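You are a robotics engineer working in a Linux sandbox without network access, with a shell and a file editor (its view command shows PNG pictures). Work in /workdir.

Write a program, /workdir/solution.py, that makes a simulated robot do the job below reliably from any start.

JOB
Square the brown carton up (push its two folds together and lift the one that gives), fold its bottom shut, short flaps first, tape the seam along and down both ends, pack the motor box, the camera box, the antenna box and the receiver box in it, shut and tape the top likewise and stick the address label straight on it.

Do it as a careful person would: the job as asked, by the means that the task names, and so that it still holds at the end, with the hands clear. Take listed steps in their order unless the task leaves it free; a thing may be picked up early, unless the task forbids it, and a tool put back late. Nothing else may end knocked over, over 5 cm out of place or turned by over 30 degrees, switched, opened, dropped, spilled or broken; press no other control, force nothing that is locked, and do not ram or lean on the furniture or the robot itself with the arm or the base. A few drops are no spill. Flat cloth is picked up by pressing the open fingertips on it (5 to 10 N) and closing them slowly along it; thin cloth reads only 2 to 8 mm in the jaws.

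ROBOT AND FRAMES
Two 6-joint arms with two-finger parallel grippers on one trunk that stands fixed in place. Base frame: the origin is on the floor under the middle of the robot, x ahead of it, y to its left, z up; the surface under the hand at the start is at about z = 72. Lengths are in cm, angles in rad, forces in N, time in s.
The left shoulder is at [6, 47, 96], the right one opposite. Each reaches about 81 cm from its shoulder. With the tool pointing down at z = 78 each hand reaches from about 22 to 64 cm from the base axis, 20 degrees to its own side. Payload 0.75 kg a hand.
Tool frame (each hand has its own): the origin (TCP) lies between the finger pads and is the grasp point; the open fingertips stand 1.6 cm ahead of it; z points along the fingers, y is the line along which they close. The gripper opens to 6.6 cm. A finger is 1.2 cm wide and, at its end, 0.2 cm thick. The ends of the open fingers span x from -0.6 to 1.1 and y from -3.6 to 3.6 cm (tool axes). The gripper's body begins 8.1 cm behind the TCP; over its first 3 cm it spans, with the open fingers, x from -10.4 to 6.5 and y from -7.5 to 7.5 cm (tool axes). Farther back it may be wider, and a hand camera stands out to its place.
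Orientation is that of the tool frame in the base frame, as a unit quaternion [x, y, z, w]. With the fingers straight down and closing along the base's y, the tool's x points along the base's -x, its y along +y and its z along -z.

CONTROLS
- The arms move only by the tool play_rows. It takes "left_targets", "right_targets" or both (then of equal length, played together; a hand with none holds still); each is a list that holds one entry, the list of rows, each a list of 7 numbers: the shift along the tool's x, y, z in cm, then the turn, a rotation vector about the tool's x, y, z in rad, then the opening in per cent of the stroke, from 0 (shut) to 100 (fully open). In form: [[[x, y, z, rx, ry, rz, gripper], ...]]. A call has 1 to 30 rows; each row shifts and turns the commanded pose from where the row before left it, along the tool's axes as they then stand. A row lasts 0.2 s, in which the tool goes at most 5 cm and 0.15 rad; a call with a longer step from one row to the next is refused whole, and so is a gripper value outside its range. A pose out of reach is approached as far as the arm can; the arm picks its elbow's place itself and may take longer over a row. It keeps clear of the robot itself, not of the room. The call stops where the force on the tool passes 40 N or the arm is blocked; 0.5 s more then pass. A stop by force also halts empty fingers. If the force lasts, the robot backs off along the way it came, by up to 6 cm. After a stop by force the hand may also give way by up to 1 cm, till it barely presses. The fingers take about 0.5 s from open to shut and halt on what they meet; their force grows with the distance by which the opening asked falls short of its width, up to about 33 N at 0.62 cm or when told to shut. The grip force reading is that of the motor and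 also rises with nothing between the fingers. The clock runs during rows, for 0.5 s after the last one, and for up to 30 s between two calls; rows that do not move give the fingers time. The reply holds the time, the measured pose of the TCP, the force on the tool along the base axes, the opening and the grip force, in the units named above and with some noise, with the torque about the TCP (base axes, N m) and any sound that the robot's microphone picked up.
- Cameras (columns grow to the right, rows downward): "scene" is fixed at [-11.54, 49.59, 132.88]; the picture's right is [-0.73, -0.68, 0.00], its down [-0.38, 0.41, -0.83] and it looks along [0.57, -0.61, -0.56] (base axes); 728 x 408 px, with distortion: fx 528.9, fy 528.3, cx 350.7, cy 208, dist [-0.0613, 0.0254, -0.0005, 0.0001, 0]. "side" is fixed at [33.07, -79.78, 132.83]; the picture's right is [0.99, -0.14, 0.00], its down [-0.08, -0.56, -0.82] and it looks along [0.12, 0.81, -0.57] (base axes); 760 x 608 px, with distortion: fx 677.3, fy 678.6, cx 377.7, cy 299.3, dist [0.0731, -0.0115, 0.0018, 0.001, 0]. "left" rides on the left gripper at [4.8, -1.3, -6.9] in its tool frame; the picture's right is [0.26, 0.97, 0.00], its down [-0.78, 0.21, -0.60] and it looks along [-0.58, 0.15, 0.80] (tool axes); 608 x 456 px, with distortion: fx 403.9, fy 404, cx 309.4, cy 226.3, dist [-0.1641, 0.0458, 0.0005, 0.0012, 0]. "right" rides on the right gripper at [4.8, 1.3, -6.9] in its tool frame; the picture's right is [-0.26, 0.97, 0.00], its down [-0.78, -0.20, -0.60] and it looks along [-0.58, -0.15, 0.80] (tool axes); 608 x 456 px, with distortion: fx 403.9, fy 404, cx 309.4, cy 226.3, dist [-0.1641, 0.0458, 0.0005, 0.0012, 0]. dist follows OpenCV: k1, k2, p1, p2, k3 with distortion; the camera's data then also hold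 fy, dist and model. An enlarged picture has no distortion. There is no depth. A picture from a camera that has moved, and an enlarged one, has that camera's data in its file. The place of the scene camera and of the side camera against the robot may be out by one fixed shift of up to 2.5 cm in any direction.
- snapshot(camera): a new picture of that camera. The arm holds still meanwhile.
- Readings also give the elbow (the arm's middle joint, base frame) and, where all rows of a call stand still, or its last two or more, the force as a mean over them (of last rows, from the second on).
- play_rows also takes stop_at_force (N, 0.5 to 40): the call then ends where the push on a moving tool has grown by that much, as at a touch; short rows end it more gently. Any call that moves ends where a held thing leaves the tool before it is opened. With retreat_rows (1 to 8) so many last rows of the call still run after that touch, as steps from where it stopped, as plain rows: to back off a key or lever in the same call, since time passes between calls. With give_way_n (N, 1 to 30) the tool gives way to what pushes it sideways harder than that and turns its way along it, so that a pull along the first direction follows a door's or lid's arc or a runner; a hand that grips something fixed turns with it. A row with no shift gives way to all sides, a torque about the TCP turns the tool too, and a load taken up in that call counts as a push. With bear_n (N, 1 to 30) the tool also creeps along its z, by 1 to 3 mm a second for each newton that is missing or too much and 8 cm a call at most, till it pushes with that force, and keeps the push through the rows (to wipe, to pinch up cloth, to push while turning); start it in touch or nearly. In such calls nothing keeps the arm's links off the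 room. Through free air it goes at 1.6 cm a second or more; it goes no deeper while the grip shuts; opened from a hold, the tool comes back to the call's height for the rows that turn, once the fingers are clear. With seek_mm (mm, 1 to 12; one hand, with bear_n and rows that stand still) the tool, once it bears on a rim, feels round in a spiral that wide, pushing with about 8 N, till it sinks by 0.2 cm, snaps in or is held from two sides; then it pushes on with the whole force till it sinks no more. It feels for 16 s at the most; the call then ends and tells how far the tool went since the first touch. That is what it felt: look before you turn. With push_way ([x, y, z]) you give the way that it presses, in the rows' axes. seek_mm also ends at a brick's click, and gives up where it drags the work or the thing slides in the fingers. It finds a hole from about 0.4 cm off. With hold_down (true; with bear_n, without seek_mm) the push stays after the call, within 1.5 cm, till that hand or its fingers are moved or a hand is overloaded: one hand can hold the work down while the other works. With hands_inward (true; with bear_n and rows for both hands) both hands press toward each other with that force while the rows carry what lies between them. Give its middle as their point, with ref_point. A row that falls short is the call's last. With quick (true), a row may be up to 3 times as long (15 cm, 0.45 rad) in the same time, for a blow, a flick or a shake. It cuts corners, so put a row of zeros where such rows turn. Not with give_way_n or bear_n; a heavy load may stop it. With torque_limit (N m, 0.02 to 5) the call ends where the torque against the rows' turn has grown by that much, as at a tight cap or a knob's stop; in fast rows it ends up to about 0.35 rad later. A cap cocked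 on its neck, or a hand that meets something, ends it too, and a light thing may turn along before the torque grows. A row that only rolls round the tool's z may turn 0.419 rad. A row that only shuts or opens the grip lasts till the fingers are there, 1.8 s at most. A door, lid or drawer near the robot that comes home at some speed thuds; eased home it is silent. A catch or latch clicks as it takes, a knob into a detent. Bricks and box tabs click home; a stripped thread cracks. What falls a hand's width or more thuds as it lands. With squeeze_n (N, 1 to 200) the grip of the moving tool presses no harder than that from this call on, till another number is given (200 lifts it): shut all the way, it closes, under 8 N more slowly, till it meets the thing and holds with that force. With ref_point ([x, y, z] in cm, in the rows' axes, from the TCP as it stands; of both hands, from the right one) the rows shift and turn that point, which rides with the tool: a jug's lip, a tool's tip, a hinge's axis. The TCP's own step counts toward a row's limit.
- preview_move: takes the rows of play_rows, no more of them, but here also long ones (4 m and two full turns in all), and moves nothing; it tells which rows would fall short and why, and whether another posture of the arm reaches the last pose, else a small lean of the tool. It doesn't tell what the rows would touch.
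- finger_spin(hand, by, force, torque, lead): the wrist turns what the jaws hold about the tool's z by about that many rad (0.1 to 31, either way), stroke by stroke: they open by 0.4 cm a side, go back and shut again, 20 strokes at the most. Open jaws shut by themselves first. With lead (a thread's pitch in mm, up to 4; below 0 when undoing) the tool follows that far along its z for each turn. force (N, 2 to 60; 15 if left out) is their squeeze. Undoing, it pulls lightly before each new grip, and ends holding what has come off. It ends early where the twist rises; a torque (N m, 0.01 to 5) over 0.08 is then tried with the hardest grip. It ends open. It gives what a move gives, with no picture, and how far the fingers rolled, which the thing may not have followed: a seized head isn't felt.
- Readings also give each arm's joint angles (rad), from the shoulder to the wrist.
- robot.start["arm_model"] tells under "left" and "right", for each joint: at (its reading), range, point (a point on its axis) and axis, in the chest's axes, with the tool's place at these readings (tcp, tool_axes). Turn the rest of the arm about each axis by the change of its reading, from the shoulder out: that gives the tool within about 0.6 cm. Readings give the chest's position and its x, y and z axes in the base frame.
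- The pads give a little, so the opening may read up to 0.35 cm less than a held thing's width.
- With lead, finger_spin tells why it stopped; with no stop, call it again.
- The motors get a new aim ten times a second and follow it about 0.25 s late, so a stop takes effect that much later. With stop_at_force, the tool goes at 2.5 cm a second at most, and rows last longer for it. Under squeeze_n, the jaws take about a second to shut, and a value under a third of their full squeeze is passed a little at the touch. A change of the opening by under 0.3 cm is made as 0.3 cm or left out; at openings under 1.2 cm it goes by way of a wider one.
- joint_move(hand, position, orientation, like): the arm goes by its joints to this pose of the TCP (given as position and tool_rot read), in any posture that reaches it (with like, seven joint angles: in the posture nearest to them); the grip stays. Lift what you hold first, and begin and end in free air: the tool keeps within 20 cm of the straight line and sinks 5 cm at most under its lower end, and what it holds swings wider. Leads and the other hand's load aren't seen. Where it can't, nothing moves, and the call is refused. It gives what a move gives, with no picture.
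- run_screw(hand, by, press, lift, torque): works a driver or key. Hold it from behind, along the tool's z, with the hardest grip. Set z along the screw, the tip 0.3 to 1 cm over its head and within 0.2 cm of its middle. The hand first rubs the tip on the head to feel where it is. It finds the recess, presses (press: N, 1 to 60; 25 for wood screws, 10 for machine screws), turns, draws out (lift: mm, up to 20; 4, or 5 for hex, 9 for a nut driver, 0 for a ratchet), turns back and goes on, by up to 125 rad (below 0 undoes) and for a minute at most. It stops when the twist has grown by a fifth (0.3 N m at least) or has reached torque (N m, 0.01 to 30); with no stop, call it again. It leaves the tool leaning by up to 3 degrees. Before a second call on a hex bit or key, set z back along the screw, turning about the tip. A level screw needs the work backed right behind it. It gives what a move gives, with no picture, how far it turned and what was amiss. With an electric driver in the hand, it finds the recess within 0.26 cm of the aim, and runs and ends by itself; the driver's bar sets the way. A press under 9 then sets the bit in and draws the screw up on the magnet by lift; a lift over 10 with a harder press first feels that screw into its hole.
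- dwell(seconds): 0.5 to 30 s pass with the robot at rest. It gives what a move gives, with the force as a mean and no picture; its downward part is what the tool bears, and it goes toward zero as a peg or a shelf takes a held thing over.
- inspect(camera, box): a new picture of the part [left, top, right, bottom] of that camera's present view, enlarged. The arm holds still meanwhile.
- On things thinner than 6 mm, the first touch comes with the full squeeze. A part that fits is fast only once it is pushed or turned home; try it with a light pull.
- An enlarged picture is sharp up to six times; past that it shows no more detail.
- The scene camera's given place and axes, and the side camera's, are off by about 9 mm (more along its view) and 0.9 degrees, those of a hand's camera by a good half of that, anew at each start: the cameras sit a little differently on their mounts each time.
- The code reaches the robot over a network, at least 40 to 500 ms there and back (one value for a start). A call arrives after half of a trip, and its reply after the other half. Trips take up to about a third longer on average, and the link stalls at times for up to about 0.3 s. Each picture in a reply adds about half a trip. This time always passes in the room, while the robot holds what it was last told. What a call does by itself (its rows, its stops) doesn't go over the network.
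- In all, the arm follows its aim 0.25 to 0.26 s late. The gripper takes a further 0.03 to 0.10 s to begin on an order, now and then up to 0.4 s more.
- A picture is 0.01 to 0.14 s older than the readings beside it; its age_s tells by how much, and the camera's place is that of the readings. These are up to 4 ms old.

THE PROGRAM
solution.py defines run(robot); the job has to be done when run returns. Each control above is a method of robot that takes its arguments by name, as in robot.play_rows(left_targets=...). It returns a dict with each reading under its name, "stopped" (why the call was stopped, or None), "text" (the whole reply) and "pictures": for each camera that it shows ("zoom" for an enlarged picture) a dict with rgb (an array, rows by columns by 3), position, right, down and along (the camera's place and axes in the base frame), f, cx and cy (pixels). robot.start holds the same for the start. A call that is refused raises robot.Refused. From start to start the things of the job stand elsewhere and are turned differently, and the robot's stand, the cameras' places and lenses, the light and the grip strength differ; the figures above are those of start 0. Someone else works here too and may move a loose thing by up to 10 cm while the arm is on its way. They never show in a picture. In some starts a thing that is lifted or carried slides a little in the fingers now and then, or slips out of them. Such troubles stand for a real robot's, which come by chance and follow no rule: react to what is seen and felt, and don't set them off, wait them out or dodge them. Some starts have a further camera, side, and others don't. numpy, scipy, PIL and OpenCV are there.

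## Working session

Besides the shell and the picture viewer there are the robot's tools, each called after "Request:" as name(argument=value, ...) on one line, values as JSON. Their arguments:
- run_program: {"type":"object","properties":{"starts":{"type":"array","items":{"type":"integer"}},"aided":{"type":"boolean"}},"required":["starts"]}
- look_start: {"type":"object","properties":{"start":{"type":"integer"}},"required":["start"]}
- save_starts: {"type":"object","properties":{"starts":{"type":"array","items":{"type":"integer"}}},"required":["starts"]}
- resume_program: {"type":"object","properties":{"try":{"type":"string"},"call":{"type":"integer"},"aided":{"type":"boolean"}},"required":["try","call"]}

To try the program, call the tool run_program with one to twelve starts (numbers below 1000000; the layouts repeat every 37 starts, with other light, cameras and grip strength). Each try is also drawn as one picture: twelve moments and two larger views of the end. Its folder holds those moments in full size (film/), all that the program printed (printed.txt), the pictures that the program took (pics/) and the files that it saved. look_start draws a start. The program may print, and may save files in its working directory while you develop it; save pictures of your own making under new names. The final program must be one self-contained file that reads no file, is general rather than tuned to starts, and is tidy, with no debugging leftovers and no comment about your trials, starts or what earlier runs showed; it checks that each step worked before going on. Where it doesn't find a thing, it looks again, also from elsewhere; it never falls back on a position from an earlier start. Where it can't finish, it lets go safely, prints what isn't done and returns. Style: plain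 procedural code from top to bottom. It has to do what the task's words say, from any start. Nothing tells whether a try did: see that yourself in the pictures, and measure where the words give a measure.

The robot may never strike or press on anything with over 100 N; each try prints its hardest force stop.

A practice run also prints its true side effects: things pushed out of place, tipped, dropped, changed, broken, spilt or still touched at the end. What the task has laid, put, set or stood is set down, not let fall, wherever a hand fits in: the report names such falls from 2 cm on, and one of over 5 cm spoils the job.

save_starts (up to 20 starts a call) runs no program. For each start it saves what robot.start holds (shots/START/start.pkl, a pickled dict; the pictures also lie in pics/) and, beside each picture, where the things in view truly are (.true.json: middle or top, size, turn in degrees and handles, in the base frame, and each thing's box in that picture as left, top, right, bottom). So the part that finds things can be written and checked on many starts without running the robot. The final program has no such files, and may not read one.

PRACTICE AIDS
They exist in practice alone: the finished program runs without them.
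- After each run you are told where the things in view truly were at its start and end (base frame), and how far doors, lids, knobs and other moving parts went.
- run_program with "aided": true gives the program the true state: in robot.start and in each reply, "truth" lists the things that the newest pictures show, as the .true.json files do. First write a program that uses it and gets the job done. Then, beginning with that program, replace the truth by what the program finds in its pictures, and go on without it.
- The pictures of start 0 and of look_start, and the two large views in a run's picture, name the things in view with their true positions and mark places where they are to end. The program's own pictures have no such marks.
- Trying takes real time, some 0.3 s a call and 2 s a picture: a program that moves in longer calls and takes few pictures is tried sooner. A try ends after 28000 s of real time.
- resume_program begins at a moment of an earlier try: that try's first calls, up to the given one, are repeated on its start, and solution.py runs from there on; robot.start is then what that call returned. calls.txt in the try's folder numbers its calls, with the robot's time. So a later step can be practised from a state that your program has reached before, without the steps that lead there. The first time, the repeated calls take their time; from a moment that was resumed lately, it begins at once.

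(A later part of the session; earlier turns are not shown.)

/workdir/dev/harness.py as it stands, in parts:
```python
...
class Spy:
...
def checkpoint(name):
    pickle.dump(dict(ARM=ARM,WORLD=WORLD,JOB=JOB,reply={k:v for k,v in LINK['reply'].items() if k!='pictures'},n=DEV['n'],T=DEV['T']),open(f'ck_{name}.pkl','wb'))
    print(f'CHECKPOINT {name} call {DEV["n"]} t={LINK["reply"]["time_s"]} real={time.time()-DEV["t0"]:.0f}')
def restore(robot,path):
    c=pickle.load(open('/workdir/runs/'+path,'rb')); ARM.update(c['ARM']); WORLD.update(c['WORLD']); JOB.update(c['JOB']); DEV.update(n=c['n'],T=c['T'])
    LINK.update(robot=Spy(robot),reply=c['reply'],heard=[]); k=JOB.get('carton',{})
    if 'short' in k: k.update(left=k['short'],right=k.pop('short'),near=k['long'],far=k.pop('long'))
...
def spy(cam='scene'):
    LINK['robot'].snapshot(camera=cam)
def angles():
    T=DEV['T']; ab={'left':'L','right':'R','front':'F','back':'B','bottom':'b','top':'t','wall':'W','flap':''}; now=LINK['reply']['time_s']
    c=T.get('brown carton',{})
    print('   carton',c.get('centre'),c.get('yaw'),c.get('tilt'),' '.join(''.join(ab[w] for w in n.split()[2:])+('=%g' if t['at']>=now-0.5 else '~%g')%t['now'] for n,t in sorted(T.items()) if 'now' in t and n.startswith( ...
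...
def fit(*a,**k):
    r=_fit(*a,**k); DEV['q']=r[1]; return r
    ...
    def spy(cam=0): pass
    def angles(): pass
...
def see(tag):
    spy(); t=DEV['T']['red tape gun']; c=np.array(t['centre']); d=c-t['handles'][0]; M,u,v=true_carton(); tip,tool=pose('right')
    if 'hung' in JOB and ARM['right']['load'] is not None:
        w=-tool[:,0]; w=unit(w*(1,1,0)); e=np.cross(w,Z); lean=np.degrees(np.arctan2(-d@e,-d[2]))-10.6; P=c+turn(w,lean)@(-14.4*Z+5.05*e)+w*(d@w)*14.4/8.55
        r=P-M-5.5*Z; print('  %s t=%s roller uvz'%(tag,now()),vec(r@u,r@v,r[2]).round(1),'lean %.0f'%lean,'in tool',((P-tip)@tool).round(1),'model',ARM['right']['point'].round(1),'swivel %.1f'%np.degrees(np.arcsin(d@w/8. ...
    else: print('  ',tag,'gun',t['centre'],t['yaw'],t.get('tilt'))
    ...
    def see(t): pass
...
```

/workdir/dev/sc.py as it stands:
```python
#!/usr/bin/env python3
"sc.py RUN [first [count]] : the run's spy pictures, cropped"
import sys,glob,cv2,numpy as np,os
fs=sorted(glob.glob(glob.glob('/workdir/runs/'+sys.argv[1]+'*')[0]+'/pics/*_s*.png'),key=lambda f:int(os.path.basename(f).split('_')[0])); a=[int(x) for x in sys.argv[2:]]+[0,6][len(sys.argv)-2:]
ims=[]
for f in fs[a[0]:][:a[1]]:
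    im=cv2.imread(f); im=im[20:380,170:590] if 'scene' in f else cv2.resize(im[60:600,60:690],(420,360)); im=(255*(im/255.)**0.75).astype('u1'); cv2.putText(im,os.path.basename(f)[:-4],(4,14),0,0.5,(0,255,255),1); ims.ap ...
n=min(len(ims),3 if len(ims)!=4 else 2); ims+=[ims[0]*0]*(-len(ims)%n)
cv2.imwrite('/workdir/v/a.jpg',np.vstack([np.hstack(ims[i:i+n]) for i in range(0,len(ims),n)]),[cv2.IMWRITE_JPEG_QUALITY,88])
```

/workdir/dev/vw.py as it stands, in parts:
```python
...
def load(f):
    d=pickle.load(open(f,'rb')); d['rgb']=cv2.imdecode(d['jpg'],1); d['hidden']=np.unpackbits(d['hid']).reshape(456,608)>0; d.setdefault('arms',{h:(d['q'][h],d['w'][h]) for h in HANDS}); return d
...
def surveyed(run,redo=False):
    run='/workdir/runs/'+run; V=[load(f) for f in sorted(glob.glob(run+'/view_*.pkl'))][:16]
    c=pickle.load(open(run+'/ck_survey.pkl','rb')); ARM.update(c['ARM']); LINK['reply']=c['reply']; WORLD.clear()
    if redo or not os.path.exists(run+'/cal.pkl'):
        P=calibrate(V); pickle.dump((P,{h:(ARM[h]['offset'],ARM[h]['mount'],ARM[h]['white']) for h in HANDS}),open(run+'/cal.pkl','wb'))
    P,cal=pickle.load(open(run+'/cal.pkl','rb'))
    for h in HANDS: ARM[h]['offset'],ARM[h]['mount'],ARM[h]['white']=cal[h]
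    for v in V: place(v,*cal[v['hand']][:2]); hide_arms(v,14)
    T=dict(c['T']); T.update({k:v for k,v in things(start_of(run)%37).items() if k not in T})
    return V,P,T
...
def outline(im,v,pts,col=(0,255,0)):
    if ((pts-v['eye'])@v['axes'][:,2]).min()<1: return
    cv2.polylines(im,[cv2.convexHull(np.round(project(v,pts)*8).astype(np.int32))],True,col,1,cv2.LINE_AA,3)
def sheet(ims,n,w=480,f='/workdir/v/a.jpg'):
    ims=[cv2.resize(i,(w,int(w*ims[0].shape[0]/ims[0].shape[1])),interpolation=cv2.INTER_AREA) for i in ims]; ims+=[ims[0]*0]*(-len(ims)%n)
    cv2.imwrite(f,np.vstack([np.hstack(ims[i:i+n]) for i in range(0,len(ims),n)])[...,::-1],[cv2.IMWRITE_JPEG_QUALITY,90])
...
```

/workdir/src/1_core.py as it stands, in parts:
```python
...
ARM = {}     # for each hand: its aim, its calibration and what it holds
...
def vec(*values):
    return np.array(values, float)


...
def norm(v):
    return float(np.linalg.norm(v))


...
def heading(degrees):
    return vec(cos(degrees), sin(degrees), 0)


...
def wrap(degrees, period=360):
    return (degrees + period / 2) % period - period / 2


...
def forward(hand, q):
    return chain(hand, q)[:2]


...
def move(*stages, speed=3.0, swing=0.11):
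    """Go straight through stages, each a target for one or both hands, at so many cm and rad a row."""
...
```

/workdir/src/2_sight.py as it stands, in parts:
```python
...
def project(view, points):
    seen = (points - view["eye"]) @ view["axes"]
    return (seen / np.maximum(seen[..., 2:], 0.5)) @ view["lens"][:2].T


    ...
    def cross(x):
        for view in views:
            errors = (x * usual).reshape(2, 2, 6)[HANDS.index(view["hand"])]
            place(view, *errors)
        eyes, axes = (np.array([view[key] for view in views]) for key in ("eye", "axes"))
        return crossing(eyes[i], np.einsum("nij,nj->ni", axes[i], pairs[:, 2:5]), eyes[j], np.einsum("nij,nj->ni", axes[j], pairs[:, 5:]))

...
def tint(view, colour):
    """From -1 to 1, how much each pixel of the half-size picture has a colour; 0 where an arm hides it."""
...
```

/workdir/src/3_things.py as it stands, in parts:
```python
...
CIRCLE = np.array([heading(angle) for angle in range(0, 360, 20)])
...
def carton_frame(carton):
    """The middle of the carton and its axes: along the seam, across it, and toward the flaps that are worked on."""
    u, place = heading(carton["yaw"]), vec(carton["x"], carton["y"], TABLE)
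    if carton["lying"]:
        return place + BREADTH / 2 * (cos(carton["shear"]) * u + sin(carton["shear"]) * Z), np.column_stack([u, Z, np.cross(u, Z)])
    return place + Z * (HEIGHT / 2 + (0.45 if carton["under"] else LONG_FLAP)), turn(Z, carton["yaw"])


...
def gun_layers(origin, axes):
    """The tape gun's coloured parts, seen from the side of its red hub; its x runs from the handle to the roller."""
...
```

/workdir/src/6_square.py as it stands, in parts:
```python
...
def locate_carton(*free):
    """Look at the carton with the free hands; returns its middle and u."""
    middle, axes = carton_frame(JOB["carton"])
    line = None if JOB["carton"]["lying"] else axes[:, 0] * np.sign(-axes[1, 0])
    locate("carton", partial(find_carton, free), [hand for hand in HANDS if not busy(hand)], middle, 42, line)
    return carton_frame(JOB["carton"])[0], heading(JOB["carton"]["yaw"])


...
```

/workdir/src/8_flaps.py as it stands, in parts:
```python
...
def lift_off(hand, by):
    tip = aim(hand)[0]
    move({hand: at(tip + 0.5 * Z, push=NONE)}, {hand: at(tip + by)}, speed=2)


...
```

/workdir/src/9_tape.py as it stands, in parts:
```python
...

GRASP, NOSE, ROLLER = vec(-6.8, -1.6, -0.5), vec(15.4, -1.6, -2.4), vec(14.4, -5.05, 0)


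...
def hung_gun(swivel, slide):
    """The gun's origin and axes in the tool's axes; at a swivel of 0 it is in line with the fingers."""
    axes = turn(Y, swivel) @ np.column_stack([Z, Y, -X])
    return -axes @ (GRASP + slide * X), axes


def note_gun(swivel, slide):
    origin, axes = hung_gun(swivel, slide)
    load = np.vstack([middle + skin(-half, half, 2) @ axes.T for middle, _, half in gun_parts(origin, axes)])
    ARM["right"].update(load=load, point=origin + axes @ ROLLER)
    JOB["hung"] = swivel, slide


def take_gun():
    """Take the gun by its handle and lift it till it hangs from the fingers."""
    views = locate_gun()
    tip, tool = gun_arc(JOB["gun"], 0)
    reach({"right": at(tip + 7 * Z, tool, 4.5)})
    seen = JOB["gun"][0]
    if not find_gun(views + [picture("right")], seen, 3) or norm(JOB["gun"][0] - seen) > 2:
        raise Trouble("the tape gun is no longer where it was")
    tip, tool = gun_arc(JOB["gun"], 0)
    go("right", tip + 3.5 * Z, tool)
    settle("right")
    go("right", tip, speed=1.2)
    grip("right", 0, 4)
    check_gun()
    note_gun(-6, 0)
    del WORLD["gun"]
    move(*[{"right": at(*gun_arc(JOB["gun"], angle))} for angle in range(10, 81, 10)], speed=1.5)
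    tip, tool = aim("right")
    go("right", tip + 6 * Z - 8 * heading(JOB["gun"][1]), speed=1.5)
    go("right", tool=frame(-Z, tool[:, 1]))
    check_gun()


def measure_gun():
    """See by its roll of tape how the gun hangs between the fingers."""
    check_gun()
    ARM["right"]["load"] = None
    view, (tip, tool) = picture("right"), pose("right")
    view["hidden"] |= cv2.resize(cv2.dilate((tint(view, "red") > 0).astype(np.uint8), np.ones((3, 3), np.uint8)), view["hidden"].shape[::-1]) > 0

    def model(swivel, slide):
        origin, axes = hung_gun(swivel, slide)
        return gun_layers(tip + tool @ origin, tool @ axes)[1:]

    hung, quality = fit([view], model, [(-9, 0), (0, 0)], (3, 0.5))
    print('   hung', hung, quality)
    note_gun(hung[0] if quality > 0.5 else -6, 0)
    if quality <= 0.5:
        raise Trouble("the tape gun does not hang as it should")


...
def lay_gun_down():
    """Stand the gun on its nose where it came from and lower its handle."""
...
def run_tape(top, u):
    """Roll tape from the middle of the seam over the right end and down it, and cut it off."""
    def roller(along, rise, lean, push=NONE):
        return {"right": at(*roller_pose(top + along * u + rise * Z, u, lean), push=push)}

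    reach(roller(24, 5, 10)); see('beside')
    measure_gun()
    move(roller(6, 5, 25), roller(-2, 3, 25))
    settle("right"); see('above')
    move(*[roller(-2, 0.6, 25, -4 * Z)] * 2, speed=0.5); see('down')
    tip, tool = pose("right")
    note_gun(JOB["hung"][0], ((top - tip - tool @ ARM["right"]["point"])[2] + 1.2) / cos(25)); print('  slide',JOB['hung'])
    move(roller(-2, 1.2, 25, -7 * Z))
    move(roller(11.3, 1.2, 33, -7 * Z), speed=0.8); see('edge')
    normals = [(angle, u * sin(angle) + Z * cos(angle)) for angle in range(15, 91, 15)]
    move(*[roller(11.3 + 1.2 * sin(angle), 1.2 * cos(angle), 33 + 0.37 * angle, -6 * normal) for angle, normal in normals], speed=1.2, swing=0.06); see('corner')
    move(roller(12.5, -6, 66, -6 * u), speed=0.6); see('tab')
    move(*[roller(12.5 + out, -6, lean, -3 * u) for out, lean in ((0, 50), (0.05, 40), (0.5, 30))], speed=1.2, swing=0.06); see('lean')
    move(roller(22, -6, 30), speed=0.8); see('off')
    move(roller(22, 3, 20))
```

```bash
cd /workdir && head -32 runs/079*/printed.txt | cut -c1-200; python3 dev/sc.py 079 2 9
```

```text
     318.8 carton  x 39.3 y -9.3 yaw -89.9 N56 R95 F56 L95 err [-0.2  0.2  0.1] yaw 1.1 q=0.92 cpu 1.4
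   carton [31.9, -9.6, 84.6] -91.0 90 Bb=90.3 Bt=2.4 BW=91.7 Fb=90.6 Ft=0.5 Lb=96.4 Lt=-0 LW=88.3 Rb=96.5 Rt~-0 RW~88.4
   held t=327.2 l p=[39.4 -1.  90. ] p-aim=[ 0.18  0.36 -0.37] lag=[ 3 -4  5 33 -7 -5] F=[ 1.  1. 21.] w=4.96
     328.5 carton  x 39.6 y -9.0 yaw -89.5 N90 F90 err [0.  0.5 0.1] yaw 1.5 q=0.92 cpu 0.6
     332.7 gun err [0.2 0.8] yaw -0.4 q=0.70 cpu 0.3 (old)
     335.2 gun err [0.2 0.8] yaw 0.2 q=0.32 cpu 0.4 
  hung t=351.8 roller uvz [ 46.8  19.6 -10.5] lean -0 in tool [-4.  -4.3 20.9] model [-2.7 -3.4 21. ] swivel 13.6 F [-18.   2.  -9.] w 2.16 M [39.6 -9.7 84.6] -91 
CHECKPOINT gun call 217 t=351.8 real=30
  beside t=354.4 roller uvz [24.6  2.   4.8] lean 9 in tool [-4.4 -4.1 20.5] model [-2.7 -3.4 21. ] swivel 7.6 F [15.  4.  5.] w 2.16 M [39.6 -9.7 84.6] -91 
   hung [-6.67  1.  ] 0.8188801354633035
  above t=359.6 roller uvz [-1.8  1.7  3. ] lean 24 in tool [-5.  -3.9 20.3] model [-3.  -3.4 21. ] swivel 9.0 F [14.  9.  2.] w 2.16 M [39.6 -9.7 84.6] -91 
      361.6 heard: rip
  down t=361.6 roller uvz [-1.1  1.8  0.7] lean 23 in tool [-4.9 -3.9 20.4] model [-3.  -3.4 21. ] swivel 9.4 F [15. 10. 10.] w 2.16 M [39.6 -9.7 84.6] -91 
  slide (np.float64(-6.6716766357421875), np.float64(0.8120374022891383))
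      367.6 heard: rip, rip, rip
  edge t=367.6 roller uvz [13.2  1.7 -0.3] lean 29 in tool [-4.8 -3.8 20.3] model [-2.9 -3.4 20.2] swivel 9.6 F [7. 3. 0.] w 2.16 M [39.6 -9.7 84.6] -91 
  corner t=370.8 roller uvz [9.9 1.2 1.3] lean 68 in tool [-4.4 -3.6 20.4] model [-2.9 -3.4 20.2] swivel 14.8 F [ 1.  0. -0.] w 2.16 M [39.6 -9.7 84.6] -91 
      373.5 heard: rip
  tab t=373.5 roller uvz [7.6 1.1 0.8] lean 79 in tool [-3.9 -0.6 20.7] model [-2.9 -3.4 20.2] swivel 14.8 F [ 1. -4. 16.] w 2.44 M [39.6 -9.7 84.6] -91 
  lean t=376.5 roller uvz [5.1 2.1 0.6] lean 45 in tool [-4.2 -0.9 20.8] model [-2.9 -3.4 20.2] swivel 14.0 F [-10.  -4.  17.] w 2.46 M [39.6 -9.7 84.6] -91 
      379.6 heard: snap
  off t=379.6 roller uvz [23.7  1.9 -6.7] lean 24 in tool [-4.6 -5.9 20. ] model [-2.9 -3.4 20.2] swivel 10.3 F [-7.  1. -6.] w 2.24 M [39.6 -9.7 84.6] -91 
CHECKPOINT cut call 239 t=381.2 real=55
   carton [31.9, -9.6, 84.6] -91.0 90 Bb=90.9 Bt~2.4 BW=91.5 Fb=90.8 Ft~0.2 Lb=100.7 Lt=-0 LW=88.5 Rb=103.5 Rt~-0 RW=88.5
   laid gun [50.7, -50.1, 74.9] -6.0 0
CHECKPOINT laid call 248 t=398.8 real=67
     402.6 carton  x 39.3 y -9.4 yaw -270.3 err [-0.2  0.2  0.1] yaw 0.7 q=0.90 cpu 0.3
     420.9 carton  x 42.3 y -5.4 yaw -228.9 err [-0.2  0.6  0.1] yaw -0.9 q=0.91 cpu 0.4
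     440.2 carton  x 44.5 y -3.9 yaw -139.8 err [0.4 1.2 0.1] yaw 2.2 q=0.91 cpu 0.3
     459.4 carton  x 35.1 y -8.4 yaw -90.5 err [-0.4  0.8  0.1] yaw 1.5 q=0.89 cpu 0.2
     478.2 carton  x 39.0 y -9.0 yaw -90.1 err [-0.4  0.8  0.1] yaw 0.9 q=0.90 cpu 0.3
CHECKPOINT turned call 288 t=478.2 real=119
```

View /workdir/v/a.jpg

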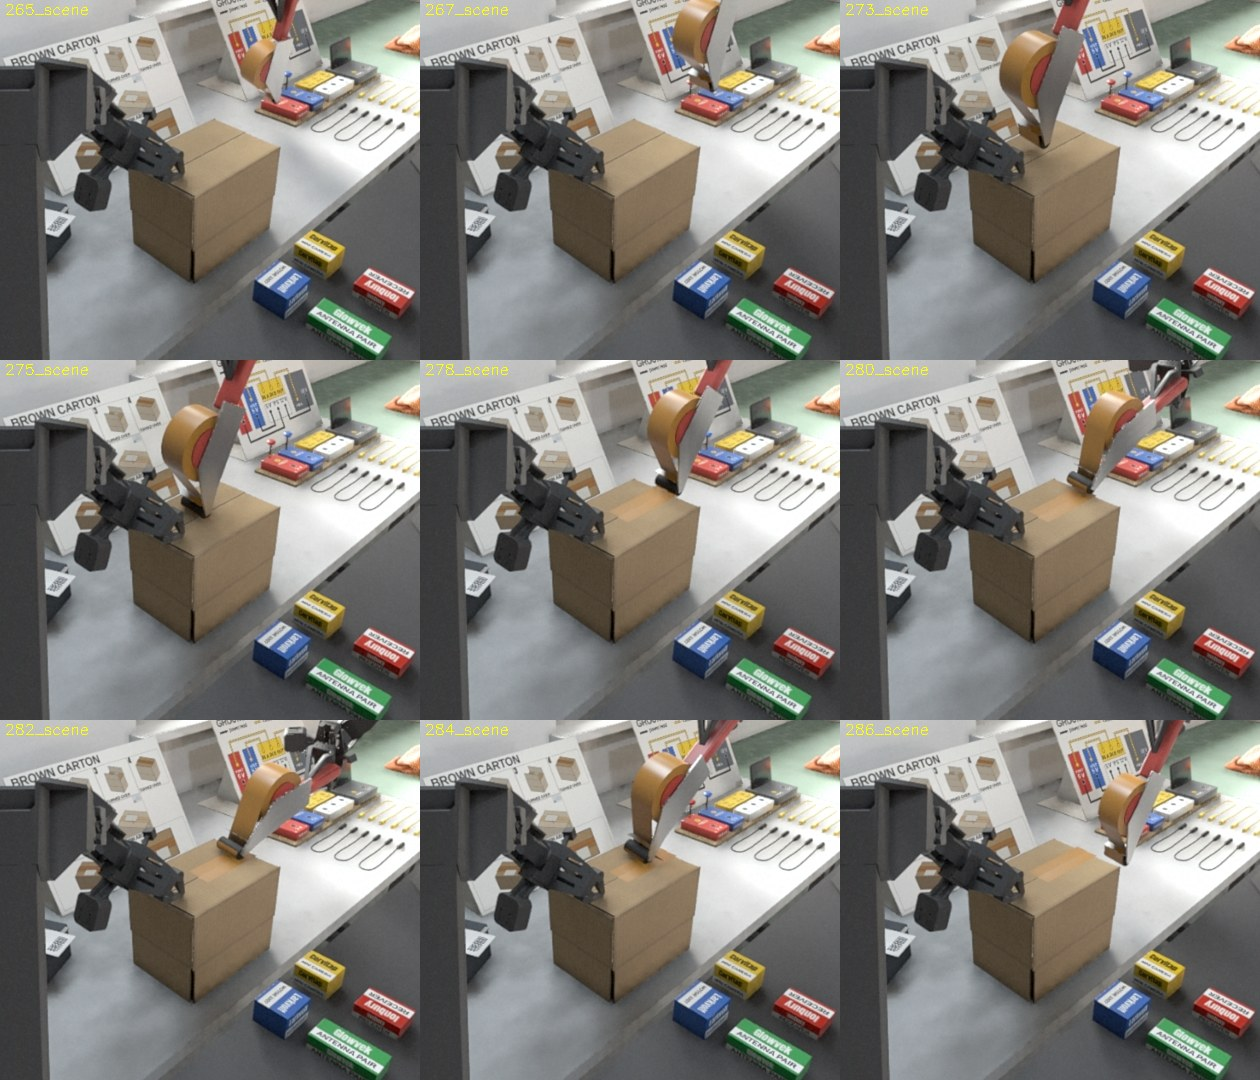

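```bash
cd /workdir && cat dev/e26.py | cut -c1-280; python3 - <<'E'
import json,glob,pickle
c=pickle.load(open('runs/079_start0/ck_gun.pkl','rb')); print(c['T']['red tape gun'])
c=pickle.load(open('runs/079_start0/ck_laid.pkl','rb')); print(c['T']['red tape gun']); print(list(c['T']))
E
```

```text
def main(robot):
    restore(robot,'036_start18/ck_cut.pkl'); S['at']={'right':ROLLER}
    M,u,v=standing(); top=M+5.5*Z; F0={h:np.zeros(3) for h in HANDS}
    def G(a,z,lean): return gunpose(top+a*u+z*Z,u,lean)
    def see(tag,cam='scene'):
        say(); zoom(cam,top+(11 if cam=='scene' else 0)*u,14); P,l=roller_truth(u); d=P-top; print(tag,'roller u %.2f v %.2f z %.2f lean %.0f'%(d@u,d@v,d[2],l),S['T']['brown carton']['centre'],A(S['r']['right_contact_force']).round(),S['r']['right_width'])
    move({'right':[G(15,4,30),G(2,3,22)]},learn=True); see('above','side')
    move({'right':[G(2,1.2,22)]},v=0.4,F={'right':-7*Z}); see('down','side')
    for a in (5,8,11.3): move({'right':[G(a,1.2,22+a)]},v=0.7); see('roll','side')
    for ph in (45,90):
        x=np.radians(ph); n=np.sin(x)*u+np.cos(x)*Z
        move({'right':[G(11.3+1.2*np.sin(x),1.2*np.cos(x),33+0.37*ph)]},v=0.7,w=0.05,F={'right':-6*n}); see('ph%d'%ph)
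    for z in (-1.5,-3,-4.5,-6):
        move({'right':[G(12.5,z,66)]},v=0.5); see('z')
    checkpoint('tab')
    for lean in (50,40,30,20):
        a=np.radians(90-lean); out=max(0,-1.15*np.cos(a)+2.6*np.sin(a)-1.2)
        move({'right':[G(12.5+out,-6,lean)]},v=0.7,w=0.04,F={'right':-3*u}); see('lean%d'%lean)
    for a in (15,17,19,21,23): move({'right':[G(a,-6,30)]},v=0.7,F={'right':0*u}); see('off')
    checkpoint('cut')
{'name': 'red tape gun', 'centre': [55.7, -51.4, 94.0], 'size': [30.7, 12.5, 5.8], 'yaw': -8.0, 'tilt': 77, 'foot_top_z': [78.3, 109.6], 'handles': [[53.5, -52.8, 103.1]], 'at': 351.8}
{'name': 'red tape gun', 'centre': [50.7, -50.1, 74.9], 'size': [30.7, 12.5, 5.8], 'yaw': -6.0, 'tilt': 0, 'foot_top_z': [72.0, 77.8], 'handles': [[41.2, -50.9, 74.9]], 'at': 398.8}
['brown carton', 'motor box', 'brown carton inside', 'camera box', 'antenna box', 'receiver box', 'address label', 'label feeder', 'brown carton left bottom flap', 'brown carton back bottom flap', 'brown carton front bottom flap', 'brown carton back wall', 'brown carton right bottom flap', 'brown carton left wall', 'brown carton right wall', 'brown carton back top flap', 'brown carton right top flap', 'brown carton left top flap', 'brown carton front top flap', 'red tape gun', 'power lead']
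```

```bash
cd /workdir && cat dev/vw.py | head -30; ls runs/079_start0/*.pkl; cat > dev/top.py <<'E'
#!/usr/bin/env python3
"top.py RUN n1 n2 ... : views rectified onto the carton's top and the end walls (unrolled), by truth; grid 1 cm ticks"
from vw import *
run=glob.glob('/workdir/runs/'+sys.argv[1]+'*')[0]; ims=[]
for n in sys.argv[2:]:
    v=load(run+'/view_%04d.pkl'%int(n)); c=v['job']['carton']; t=v['truth']['brown carton']; m,ax=carton_frame(c); yaw=c['yaw']+wrap(t['yaw']-c['yaw'],180); u=heading(yaw); w=np.cross(Z,u)
    M=min((np.array(t['centre'])+sg*7.65*w for sg in(1,-1)),key=lambda p:norm(p-m)); top=M+5.4*Z; k=16
    s,r=np.meshgrid(np.arange(-21,21,1/k),np.arange(10,-10,-1/k)); P=top+np.clip(s,-11.37,11.37)[...,None]*u+r[...,None]*w-np.maximum(abs(s)-11.37,0)[...,None]*Z
    im=cv2.remap(v['rgb'],project(v,P).astype('f4'),None,cv2.INTER_CUBIC); im=np.clip((im-im.mean())*1.4+128,0,255).astype('u1')
    for a in range(-20,21): cv2.line(im,((a+21)*k,0),((a+21)*k,12 if a%5==0 else 5),(0,255,255),1)
    for a in range(-9,10): cv2.line(im,(0,(10-a)*k),(12 if a%5==0 else 5,(10-a)*k),(0,255,255),1)
    cv2.putText(im,'%s %s'%(n,v['hand']),(20,30),0,0.6,(255,255,0),2); ims.append(im)
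sheet(ims,min(2,len(ims)),672)
E
cd dev && python3 top.py 079 250 251 286 287
```

```text
from ld import *
import os
def load(f):
    d=pickle.load(open(f,'rb')); d['rgb']=cv2.imdecode(d['jpg'],1); d['hidden']=np.unpackbits(d['hid']).reshape(456,608)>0; d.setdefault('arms',{h:(d['q'][h],d['w'][h]) for h in HANDS}); return d
def start_of(run): return int(run.rstrip('/').split('start')[-1])
def surveyed(run,redo=False):
    run='/workdir/runs/'+run; V=[load(f) for f in sorted(glob.glob(run+'/view_*.pkl'))][:16]
    c=pickle.load(open(run+'/ck_survey.pkl','rb')); ARM.update(c['ARM']); LINK['reply']=c['reply']; WORLD.clear()
    if redo or not os.path.exists(run+'/cal.pkl'):
        P=calibrate(V); pickle.dump((P,{h:(ARM[h]['offset'],ARM[h]['mount'],ARM[h]['white']) for h in HANDS}),open(run+'/cal.pkl','wb'))
    P,cal=pickle.load(open(run+'/cal.pkl','rb'))
    for h in HANDS: ARM[h]['offset'],ARM[h]['mount'],ARM[h]['white']=cal[h]
    for v in V: place(v,*cal[v['hand']][:2]); hide_arms(v,14)
    T=dict(c['T']); T.update({k:v for k,v in things(start_of(run)%37).items() if k not in T})
    return V,P,T
def tblock(t): return block(t['centre'],turn(Z,t['yaw']),t['size'])
def outline(im,v,pts,col=(0,255,0)):
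    if ((pts-v['eye'])@v['axes'][:,2]).min()<1: return
    cv2.polylines(im,[cv2.convexHull(np.round(project(v,pts)*8).astype(np.int32))],True,col,1,cv2.LINE_AA,3)
def sheet(ims,n,w=480,f='/workdir/v/a.jpg'):
    ims=[cv2.resize(i,(w,int(w*ims[0].shape[0]/ims[0].shape[1])),interpolation=cv2.INTER_AREA) for i in ims]; ims+=[ims[0]*0]*(-len(ims)%n)
    cv2.imwrite(f,np.vstack([np.hstack(ims[i:i+n]) for i in range(0,len(ims),n)])[...,::-1],[cv2.IMWRITE_JPEG_QUALITY,90])
RUNS=[os.path.basename(os.path.dirname(f)) for f in sorted(glob.glob('/workdir/runs/*/ck_survey.pkl'))]
runs/079_start0/ck_cut.pkl
runs/079_start0/ck_gun.pkl
runs/079_start0/ck_laid.pkl
runs/079_start0/ck_turned.pkl
runs/079_start0/view_0196.pkl
runs/079_start0/view_0197.pkl
runs/079_start0/view_0203.pkl
runs/079_start0/view_0205.pkl
runs/079_start0/view_0207.pkl
runs/079_start0/view_0220.pkl
runs/079_start0/view_0250.pkl
runs/079_start0/view_0251.pkl
runs/079_start0/view_0259.pkl
runs/079_start0/view_0260.pkl
runs/079_start0/view_0267.pkl
runs/079_start0/view_0268.pkl
runs/079_start0/view_0277.pkl
runs/079_start0/view_0278.pkl
runs/079_start0/view_0287.pkl
runs/079_start0/view_0288.pklTraceback (most recent call last):
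  File "/workdir/dev/top.py", line 6, in <module>
    v=load(run+'/view_%04d.pkl'%int(n)); c=v['job']['carton']; t=v['truth']['brown carton']; m,ax=carton_frame(c); yaw=c['yaw']+wrap(t['yaw']-c['yaw'],180); u=heading(yaw); w=np.cross(Z,u)
  File "/workdir/dev/vw.py", line 4, in load
    d=pickle.load(open(f,'rb')); d['rgb']=cv2.imdecode(d['jpg'],1); d['hidden']=np.unpackbits(d['hid']).reshape(456,608)>0; d.setdefault('arms',{h:(d['q'][h],d['w'][h]) for h in HANDS}); return d
                  ~~~~^^^^^^^^
FileNotFoundError: [Errno 2] No such file or directory: '/workdir/runs/079_start0/view_0286.pkl'
```

```bash
cd /workdir/dev && python3 top.py 079 250 251 287 288
```

```text
(no output)
```

View /workdir/v/a.jpg

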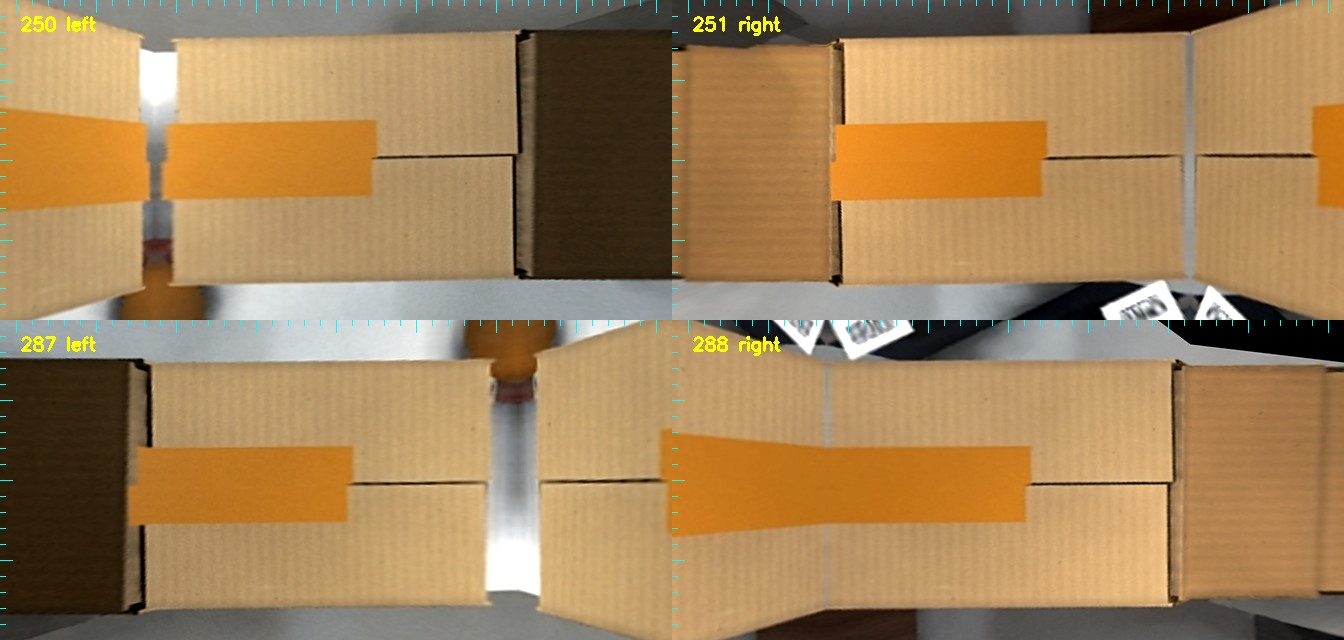

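```bash
cd /workdir/dev && cat > t13.py <<'E'
from vw import *
v=load('/workdir/runs/079_start0/view_0220.pkl'); ARM.update(v['ARM']); t=v['truth']['red tape gun']; print(t, v['fresh'])
tip,tool=forward('right',v['q']['right']+ARM['right']['offset']); print(tip,tool)
im=v['rgb'].copy()
for sw,sl,col in((-6.67,1,(0,255,0)),):
    o,ax=hung_gun(sw,sl); o=tip+tool@o; ax=tool@ax; print('model centre',o,'handle',o+ax@vec(-9.4,-1.6,0),'roller',o+ax@ROLLER); print(ax)
    for c,sh in gun_layers(o,ax):
        for s in sh: outline(im,v,s,col)
    outline(im,v,o+np.vstack([ROLLER+1.2*CIRCLE+Z*z for z in(-2.4,2.4)])@ax.T,col)
    cv2.circle(im,tuple(project(v,o).astype(int)),4,col,-1)
for p in (t['centre'],t['handles'][0]): cv2.circle(im,tuple(project(v,np.array(p)).astype(int)),4,(255,0,255),-1)
print((np.array(t['centre'])-tip)@tool,(np.array(t['handles'][0])-tip)@tool,(o-tip)@tool)
sheet([im],1,900)
E
python3 t13.py
```

```text
{'name': 'red tape gun', 'centre': [39.3, -31.7, 109.9], 'size': [30.7, 12.5, 5.8], 'yaw': 55.0, 'tilt': 84, 'foot_top_z': [93.5, 126.3], 'handles': [[38.2, -34.9, 118.8]], 'at': 354.4} ['brown carton', 'motor box', 'brown carton inside', 'camera box', 'antenna box', 'receiver box', 'address label', 'brown carton left bottom flap', 'brown carton left wall', 'brown carton front bottom flap', 'brown carton back bottom flap', 'red tape gun', 'brown carton back wall', 'brown carton left top flap', 'brown carton right bottom flap', 'brown carton front top flap']
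[ 39.27 -33.83 116.1 ] [[-0.99  0.01 -0.11]
 [-0.01  0.99  0.17]
 [ 0.11  0.17 -0.98]]
model centre [ 39.8  -31.27 110.66] handle [ 39.76 -34.44 119.65] roller [ 39.78 -33.81  95.61]
[[ 0.    0.01  1.  ]
 [ 0.17  0.99 -0.01]
 [-0.99  0.17  0.  ]]
[-0.76  1.05  6.43] [ 1.38 -0.61 -2.7 ] [-1.17  1.6   5.7 ]
```

View /workdir/v/a.jpg

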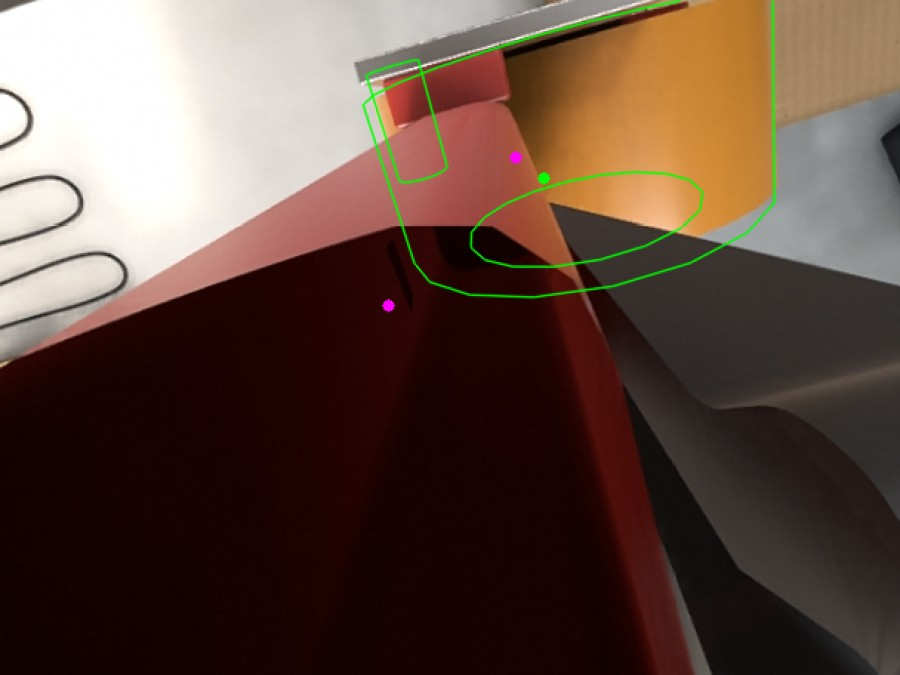

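```bash
cd /workdir && python3 - <<'E'
s=open('src/9_tape.py').read()
s=s.replace('''    return -axes @ (GRASP + slide * X), axes''','''    return vec(0.2, 0, -PAD) - axes @ (GRASP + vec(slide, 0, PAD)), axes''')
s=s.replace('''GRASP, NOSE, ROLLER = vec(-6.8, -1.6, -0.5), vec(15.4, -1.6, -2.4), vec(14.4, -5.05, 0)''','''GRASP, NOSE, ROLLER = vec(-6.8, -1.6, -0.5), vec(15.4, -1.6, -2.4), vec(14.4, -5.05, 0)
PAD = 1.1''')
open('src/9_tape.py','w').write(s)
E
dev/mk >/dev/null; cd dev && cat > t13.py <<'E'
from vw import *
import glob
ims=[]
for f in glob.glob('/workdir/runs/0[67]*/view_*.pkl'):
  v=load(f)
  if 'hung' not in v['job'] or v['hand']!='right' or not 1.5<v['w']['right']<3: continue
  ARM.update(v['ARM']); t=v['truth']['red tape gun']
  tip,tool=forward('right',v['q']['right']+ARM['right']['offset'])
  v["hidden"] |= cv2.resize(cv2.dilate((tint(v, "red") > 0).astype(np.uint8), np.ones((3, 3), np.uint8)), v["hidden"].shape[::-1]) > 0
  def model(swivel, slide):
        origin, axes = hung_gun(swivel, slide)
        return gun_layers(tip + tool @ origin, tool @ axes)[1:]
  hung,q=fit([v], model, [(-9, 0), (0, 0)], (3, 0.5)); im=v['rgb'].copy()
  o,ax=hung_gun(*hung); print(f[14:],hung,q,'model',o,o+ax@vec(-9.4,-1.6,0),'true',(np.array(t['centre'])-tip)@tool,(np.array(t['handles'][0])-tip)@tool, t['at'],v['t']); o=tip+tool@o; ax=tool@ax
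  for c,sh in gun_layers(o,ax):
        for s in sh: outline(im,v,s)
  ims.append(im)
sheet(ims,min(3,len(ims)),500)
E
python3 t13.py
```

```text
073_start0/view_0197.pkl [-9.  0.] 0.0 model [-0.27  1.6   5.71] [ 1.2   0.   -3.57] true [-0.47  0.8   6.82] [ 1.1  -0.86 -2.45] 346.2 346.2
079_start0/view_0220.pkl [-11.09  -0.1 ] 0.8217108777906275 model [-0.54  1.6   5.79] [ 1.27  0.   -3.44] true [-0.76  1.05  6.43] [ 1.38 -0.61 -2.7 ] 354.4 354.4
074_start0/view_0188.pkl [-12.08  -0.67] 0.8445016455462598 model [-0.78  1.6   6.33] [ 1.19  0.   -2.86] true [-0.42  0.77  6.95] [ 1.19 -0.97 -2.23] 325.3 325.3
```

View /workdir/v/a.jpg

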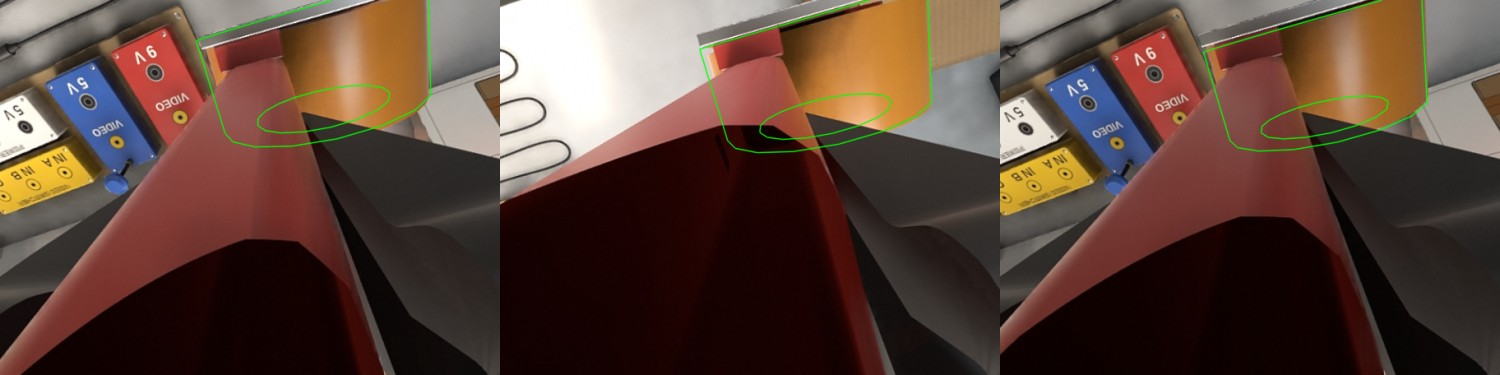

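```bash
cd /workdir && python3 - <<'E'
s=open('src/9_tape.py').read()
i=s.index("    move(roller(11.3, 1.2, 33, -7 * Z)"); j=s.index("    move(*[roller(12.5 + out")
s=s[:i]+'''    move(roller(9, 1.2, 33, -7 * Z), speed=0.8); see('edge')
    move(roller(11, 1.1, 38, -3 * Z), speed=0.8, swing=0.06); see('c1')
    move(roller(12.4, 0.2, 46), speed=0.8, swing=0.06); see('c2')
    move(roller(12.6, -1.8, 60), speed=0.8, swing=0.06); see('c3')
    move(roller(12.5, -2.2, 62, -5 * u), speed=0.8, swing=0.06); see('c4')
    move(roller(12.5, -6, 66, -6 * u), speed=0.6); see('tab')
'''+s[j:]
s=s.replace("[(-9, 0), (0, 0)]","[(-12, 0), (0, 0)]").replace("else -6, 0)","else -11, 0)").replace("note_gun(-6, 0)","note_gun(-11, 0)")
open('src/9_tape.py','w').write(s)
s=open('dev/harness.py').read()
s=s.replace("*14.4/8.55","*14.4/9.4").replace("d@w/8.55","d@w/9.4")
open('dev/harness.py','w').write(s)
E
cat > dev/m5.py <<'E'
def main(robot):
    restore(robot,'079_start0/ck_gun.pkl'); note_gun(-11,0)
    top=vec(39.4,-9.3,90.15); u=heading(-89.8)
    run_tape(top,u); checkpoint('cut')
    lift_off('left',5*Z); spy(); angles()
    lay_gun_down(); see('laid'); checkpoint('laid')
    locate_carton()
E
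dev/mk dev/m5.py && python3 dev/mock.py 0 079_start0/ck_gun.pkl | tail -2
```

```text
05:00:13
END t 401.3 calls 238 real 1
MOCK OK 21 calls 401.3 s
```

Request:
resume_program(try="079_start0", call=217, aided=true)

```text
start 0: the program ran to its end; ended at 406 s after 40 calls; force stops 0; side effects: ct motor is still touched; ct camera is still touched; ct antenna is still touched; ct receiver is still touched; picture: runs/080_start0/film.png
truly, at the start (base frame, cm): brown carton middle [44.3, -10.8, 72.2], turned -108.0 degrees; motor box middle [37.4, 23.9, 74.0], turned 157.0 degrees; brown carton inside top [40.1, -9.4, 79.8], turned -108.0 degrees; camera box middle [31.3, 6.9, 73.8], turned 117.0 degrees; antenna box middle [46.6, 22.0, 73.4], turned -79.0 degrees; receiver box middle [41.0, 9.2, 73.2], turned 88.0 degrees; address label middle [56.1, 13.2, 79.5], turned -66.0 degrees; label feeder middle [59.6, 14.8, 75.7], turned -66.0 degrees; brown carton left bottom flap middle [37.3, -4.9, 72.8], turned to 0.0 degrees (shut 90.0, open 0.0); brown carton back bottom flap middle [31.3, -22.4, 73.1], turned to 0.0 degrees (shut 90.0, open 0.0); brown carton front bottom flap middle [35.9, -8.1, 72.2], turned to 0.0 degrees (shut 90.0, open 0.0); brown carton back wall middle [39.8, -25.1, 73.1], turned to 178.0 degrees (shut 90.0, open 0.0); brown carton right bottom flap middle [30.6, -25.8, 72.4], turned to -0.0 degrees (shut 90.0, open 0.0); brown carton left wall middle [45.4, -7.5, 72.8], turned to 2.0 degrees (shut 90.0, open 0.0); brown carton right wall middle [38.7, -28.4, 72.4], turned to 2.0 degrees (shut 90.0, open 0.0); brown carton back top flap middle [48.2, -27.8, 73.1], turned to 0.0 degrees (shut 90.0, open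 0.0)
truly, at the end (base frame, cm): brown carton middle [31.9, -9.6, 84.6], turned -91.0 degrees; motor box middle [13.9, 4.6, 85.3], turned 89.0 degrees; brown carton inside top [39.6, -9.7, 89.1], turned -91.0 degrees; camera box middle [14.1, -5.1, 85.1], turned 178.0 degrees; antenna box middle [4.0, 4.7, 84.7], turned 179.0 degrees; receiver box middle [3.9, -4.9, 84.5], turned -1.0 degrees; address label middle [56.1, 13.2, 79.5], turned -66.0 degrees; brown carton right bottom flap middle [39.6, -17.3, 88.9], turned to 96.5 degrees (shut 90.0, open 0.0); brown carton left bottom flap middle [39.6, -2.5, 88.7], turned to 99.1 degrees (shut 90.0, open 0.0); brown carton right wall middle [39.4, -21.1, 84.6], turned to 88.5 degrees (shut 90.0, open 0.0); brown carton left wall middle [39.7, 1.3, 84.6], turned to 88.5 degrees (shut 90.0, open 0.0); brown carton back bottom flap middle [43.4, -10.1, 89.7], turned to 90.6 degrees (shut 90.0, open 0.0); brown carton front bottom flap middle [35.7, -9.6, 89.7], turned to 90.7 degrees (shut 90.0, open 0.0); brown carton back wall middle [47.3, -10.2, 84.6], turned to 91.5 degrees (shut 90.0, open 0.0); brown carton right top flap middle [39.4, -21.1, 76.2], turned to -0.0 degrees (shut 90.0, open 0.0); brown carton left top flap middle [39.7, 1.3, 76.2], turned to -0.0 degrees (shut 90.0, open 0.0)
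truly, parts that move: brown carton left bottom flap turns from 90 (shut) to 0 (open) degrees: 0 at the start, 0 to 99.1 on the way, 99.1 at the end; brown carton back bottom flap turns from 90 (shut) to 0 (open) degrees: 0 at the start, 0 to 90.6 on the way, 90.6 at the end; brown carton front bottom flap turns from 90 (shut) to 0 (open) degrees: 0 at the start, 0 to 90.7 on the way, 90.7 at the end; brown carton back wall turns from 90 (shut) to 0 (open) degrees: 178 at the start, 91.5 to 178 on the way, 91.5 at the end; brown carton right bottom flap turns from 90 (shut) to 0 (open) degrees: -0 at the start, -0 to 96.5 on the way, 96.5 at the end; brown carton left wall turns from 90 (shut) to 0 (open) degrees: 2 at the start, 2 to 88.5 on the way, 88.5 at the end; brown carton right wall turns from 90 (shut) to 0 (open) degrees: 2 at the start, 2 to 88.5 on the way, 88.5 at the end; brown carton back top flap turns from 90 (shut) to 0 (open) degrees: 0 at the start, 0 to 2.4 on the way, 2.4 at the end
  beside t=354.2 roller uvz [24.2 -0.2  3.6] lean 10 in tool [-2.8 -3.9 20.8] model [-3.3 -3.4 19.8] swivel -1.9 F [ 4.  1. -9.] w 2.16 M [39.6 -9.7 84.6] -91 
   hung [-9.58 -0.05] 0.7437301996186023
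  above t=359.4 roller uvz [-2.3  0.   2.2] lean 25 in tool [-3.3 -3.9 20.6] model [-2.7 -3.4 19.9] swivel 1.7 F [ -3.  -1. -11.] w 2.16 M [39.6 -9.7 84.6] -91 
      361.4 heard: rip
  down t=361.4 roller uvz [-2.3  0.5  0.6] lean 25 in tool [-3.6 -3.9 20.6] model [-2.7 -3.4 19.9] swivel 3.6 F [12.  8. 14.] w 2.16 M [39.6 -9.7 84.6] -91 
  slide (np.float64(-9.58154296875), np.float64(-0.3428081406167588))
      362.5 heard: rip
      366.8 heard: rip, rip, rip
  edge t=366.8 roller uvz [9.5 0.4 0.6] lean 32 in tool [-3.  -3.6 20.5] model [-2.8 -3.4 20.2] swivel 3.4 F [12.  3.  8.] w 2.16 M [39.6 -9.7 84.6] -91 
  c1 t=368.5 roller uvz [11.   0.4  0.6] lean 38 in tool [-3.3 -3.4 20.5] model [-2.8 -3.4 20.2] swivel 4.6 F [13.  3.  2.] w 2.16 M [39.6 -9.7 84.6] -91 
  c2 t=370.5 roller uvz [12.   0.3  0.2] lean 46 in tool [-3.2 -3.6 20.4] model [-2.8 -3.4 20.2] swivel 6.0 F [ 1.  1. -1.] w 2.16 M [39.6 -9.7 84.6] -91 
  c3 t=373.1 roller uvz [12.4  0.3 -2.3] lean 58 in tool [-3.2 -4.  20.4] model [-2.8 -3.4 20.2] swivel 8.1 F [ 1. -0. -1.] w 2.16 M [39.6 -9.7 84.6] -91 
      374.2 heard: rip
  c4 t=374.2 roller uvz [12.5  0.2 -3.2] lean 57 in tool [-2.8 -5.7 20.1] model [-2.8 -3.4 20.2] swivel 7.5 F [ 0. -4. -2.] w 2.27 M [39.6 -9.7 84.6] -91 
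      376.8 heard: rip
  tab t=376.8 roller uvz [12.4  0.6 -7. ] lean 61 in tool [-2.6 -5.7 20.1] model [-2.8 -3.4 20.2] swivel 8.1 F [ 2. -8.  2.] w 2.27 M [39.6 -9.7 84.6] -91 
      379.7 heard: snap
  lean t=379.7 roller uvz [14.   0.5 -6.3] lean 26 in tool [-2.9 -6.1 20.2] model [-2.8 -3.4 20.2] swivel 2.7 F [-8. -6. -7.] w 2.27 M [39.6 -9.7 84.6] -91 
  off t=382.9 roller uvz [23.6  0.3 -7.1] lean 25 in tool [-2.8 -6.  20.2] model [-2.8 -3.4 20.2] swivel 2.3 F [ 4.  1. -5.] w 2.27 M [39.6 -9.7 84.6] -91 
CHECKPOINT cut call 245 t=384.4 real=68
   carton [31.9, -9.6, 84.6] -91.0 90 Bb=90.6 Bt~2.4 BW=91.5 Fb=90.7 Ft~0.2 Lb=99.1 Lt=-0 LW=88.5 Rb=96.5 Rt~-0 RW=88.5
   laid gun [50.7, -50.0, 74.9] -6.0 0
CHECKPOINT laid call 254 t=402.0 real=81
     405.9 carton  x 39.3 y -9.8 yaw -90.2 err [-0.3 -0.1  0.1] yaw 0.8 q=0.90 cpu 0.2
END t 405.9 calls 257 real 85
```

```bash
cd /workdir && head -12 runs/080*/printed.txt | cut -c1-200; cd dev; python3 top.py 080 $(ls ../runs/080*/view* | tail -2 | sed 's/.*view_//;s/.pkl//')
```

```text
  beside t=354.2 roller uvz [24.2 -0.2  3.6] lean 10 in tool [-2.8 -3.9 20.8] model [-3.3 -3.4 19.8] swivel -1.9 F [ 4.  1. -9.] w 2.16 M [39.6 -9.7 84.6] -91 
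   hung [-9.58 -0.05] 0.7437301996186023
  above t=359.4 roller uvz [-2.3  0.   2.2] lean 25 in tool [-3.3 -3.9 20.6] model [-2.7 -3.4 19.9] swivel 1.7 F [ -3.  -1. -11.] w 2.16 M [39.6 -9.7 84.6] -91 
      361.4 heard: rip
  down t=361.4 roller uvz [-2.3  0.5  0.6] lean 25 in tool [-3.6 -3.9 20.6] model [-2.7 -3.4 19.9] swivel 3.6 F [12.  8. 14.] w 2.16 M [39.6 -9.7 84.6] -91 
  slide (np.float64(-9.58154296875), np.float64(-0.3428081406167588))
      362.5 heard: rip
      366.8 heard: rip, rip, rip
  edge t=366.8 roller uvz [9.5 0.4 0.6] lean 32 in tool [-3.  -3.6 20.5] model [-2.8 -3.4 20.2] swivel 3.4 F [12.  3.  8.] w 2.16 M [39.6 -9.7 84.6] -91 
  c1 t=368.5 roller uvz [11.   0.4  0.6] lean 38 in tool [-3.3 -3.4 20.5] model [-2.8 -3.4 20.2] swivel 4.6 F [13.  3.  2.] w 2.16 M [39.6 -9.7 84.6] -91 
  c2 t=370.5 roller uvz [12.   0.3  0.2] lean 46 in tool [-3.2 -3.6 20.4] model [-2.8 -3.4 20.2] swivel 6.0 F [ 1.  1. -1.] w 2.16 M [39.6 -9.7 84.6] -91 
  c3 t=373.1 roller uvz [12.4  0.3 -2.3] lean 58 in tool [-3.2 -4.  20.4] model [-2.8 -3.4 20.2] swivel 8.1 F [ 1. -0. -1.] w 2.16 M [39.6 -9.7 84.6] -91 
```

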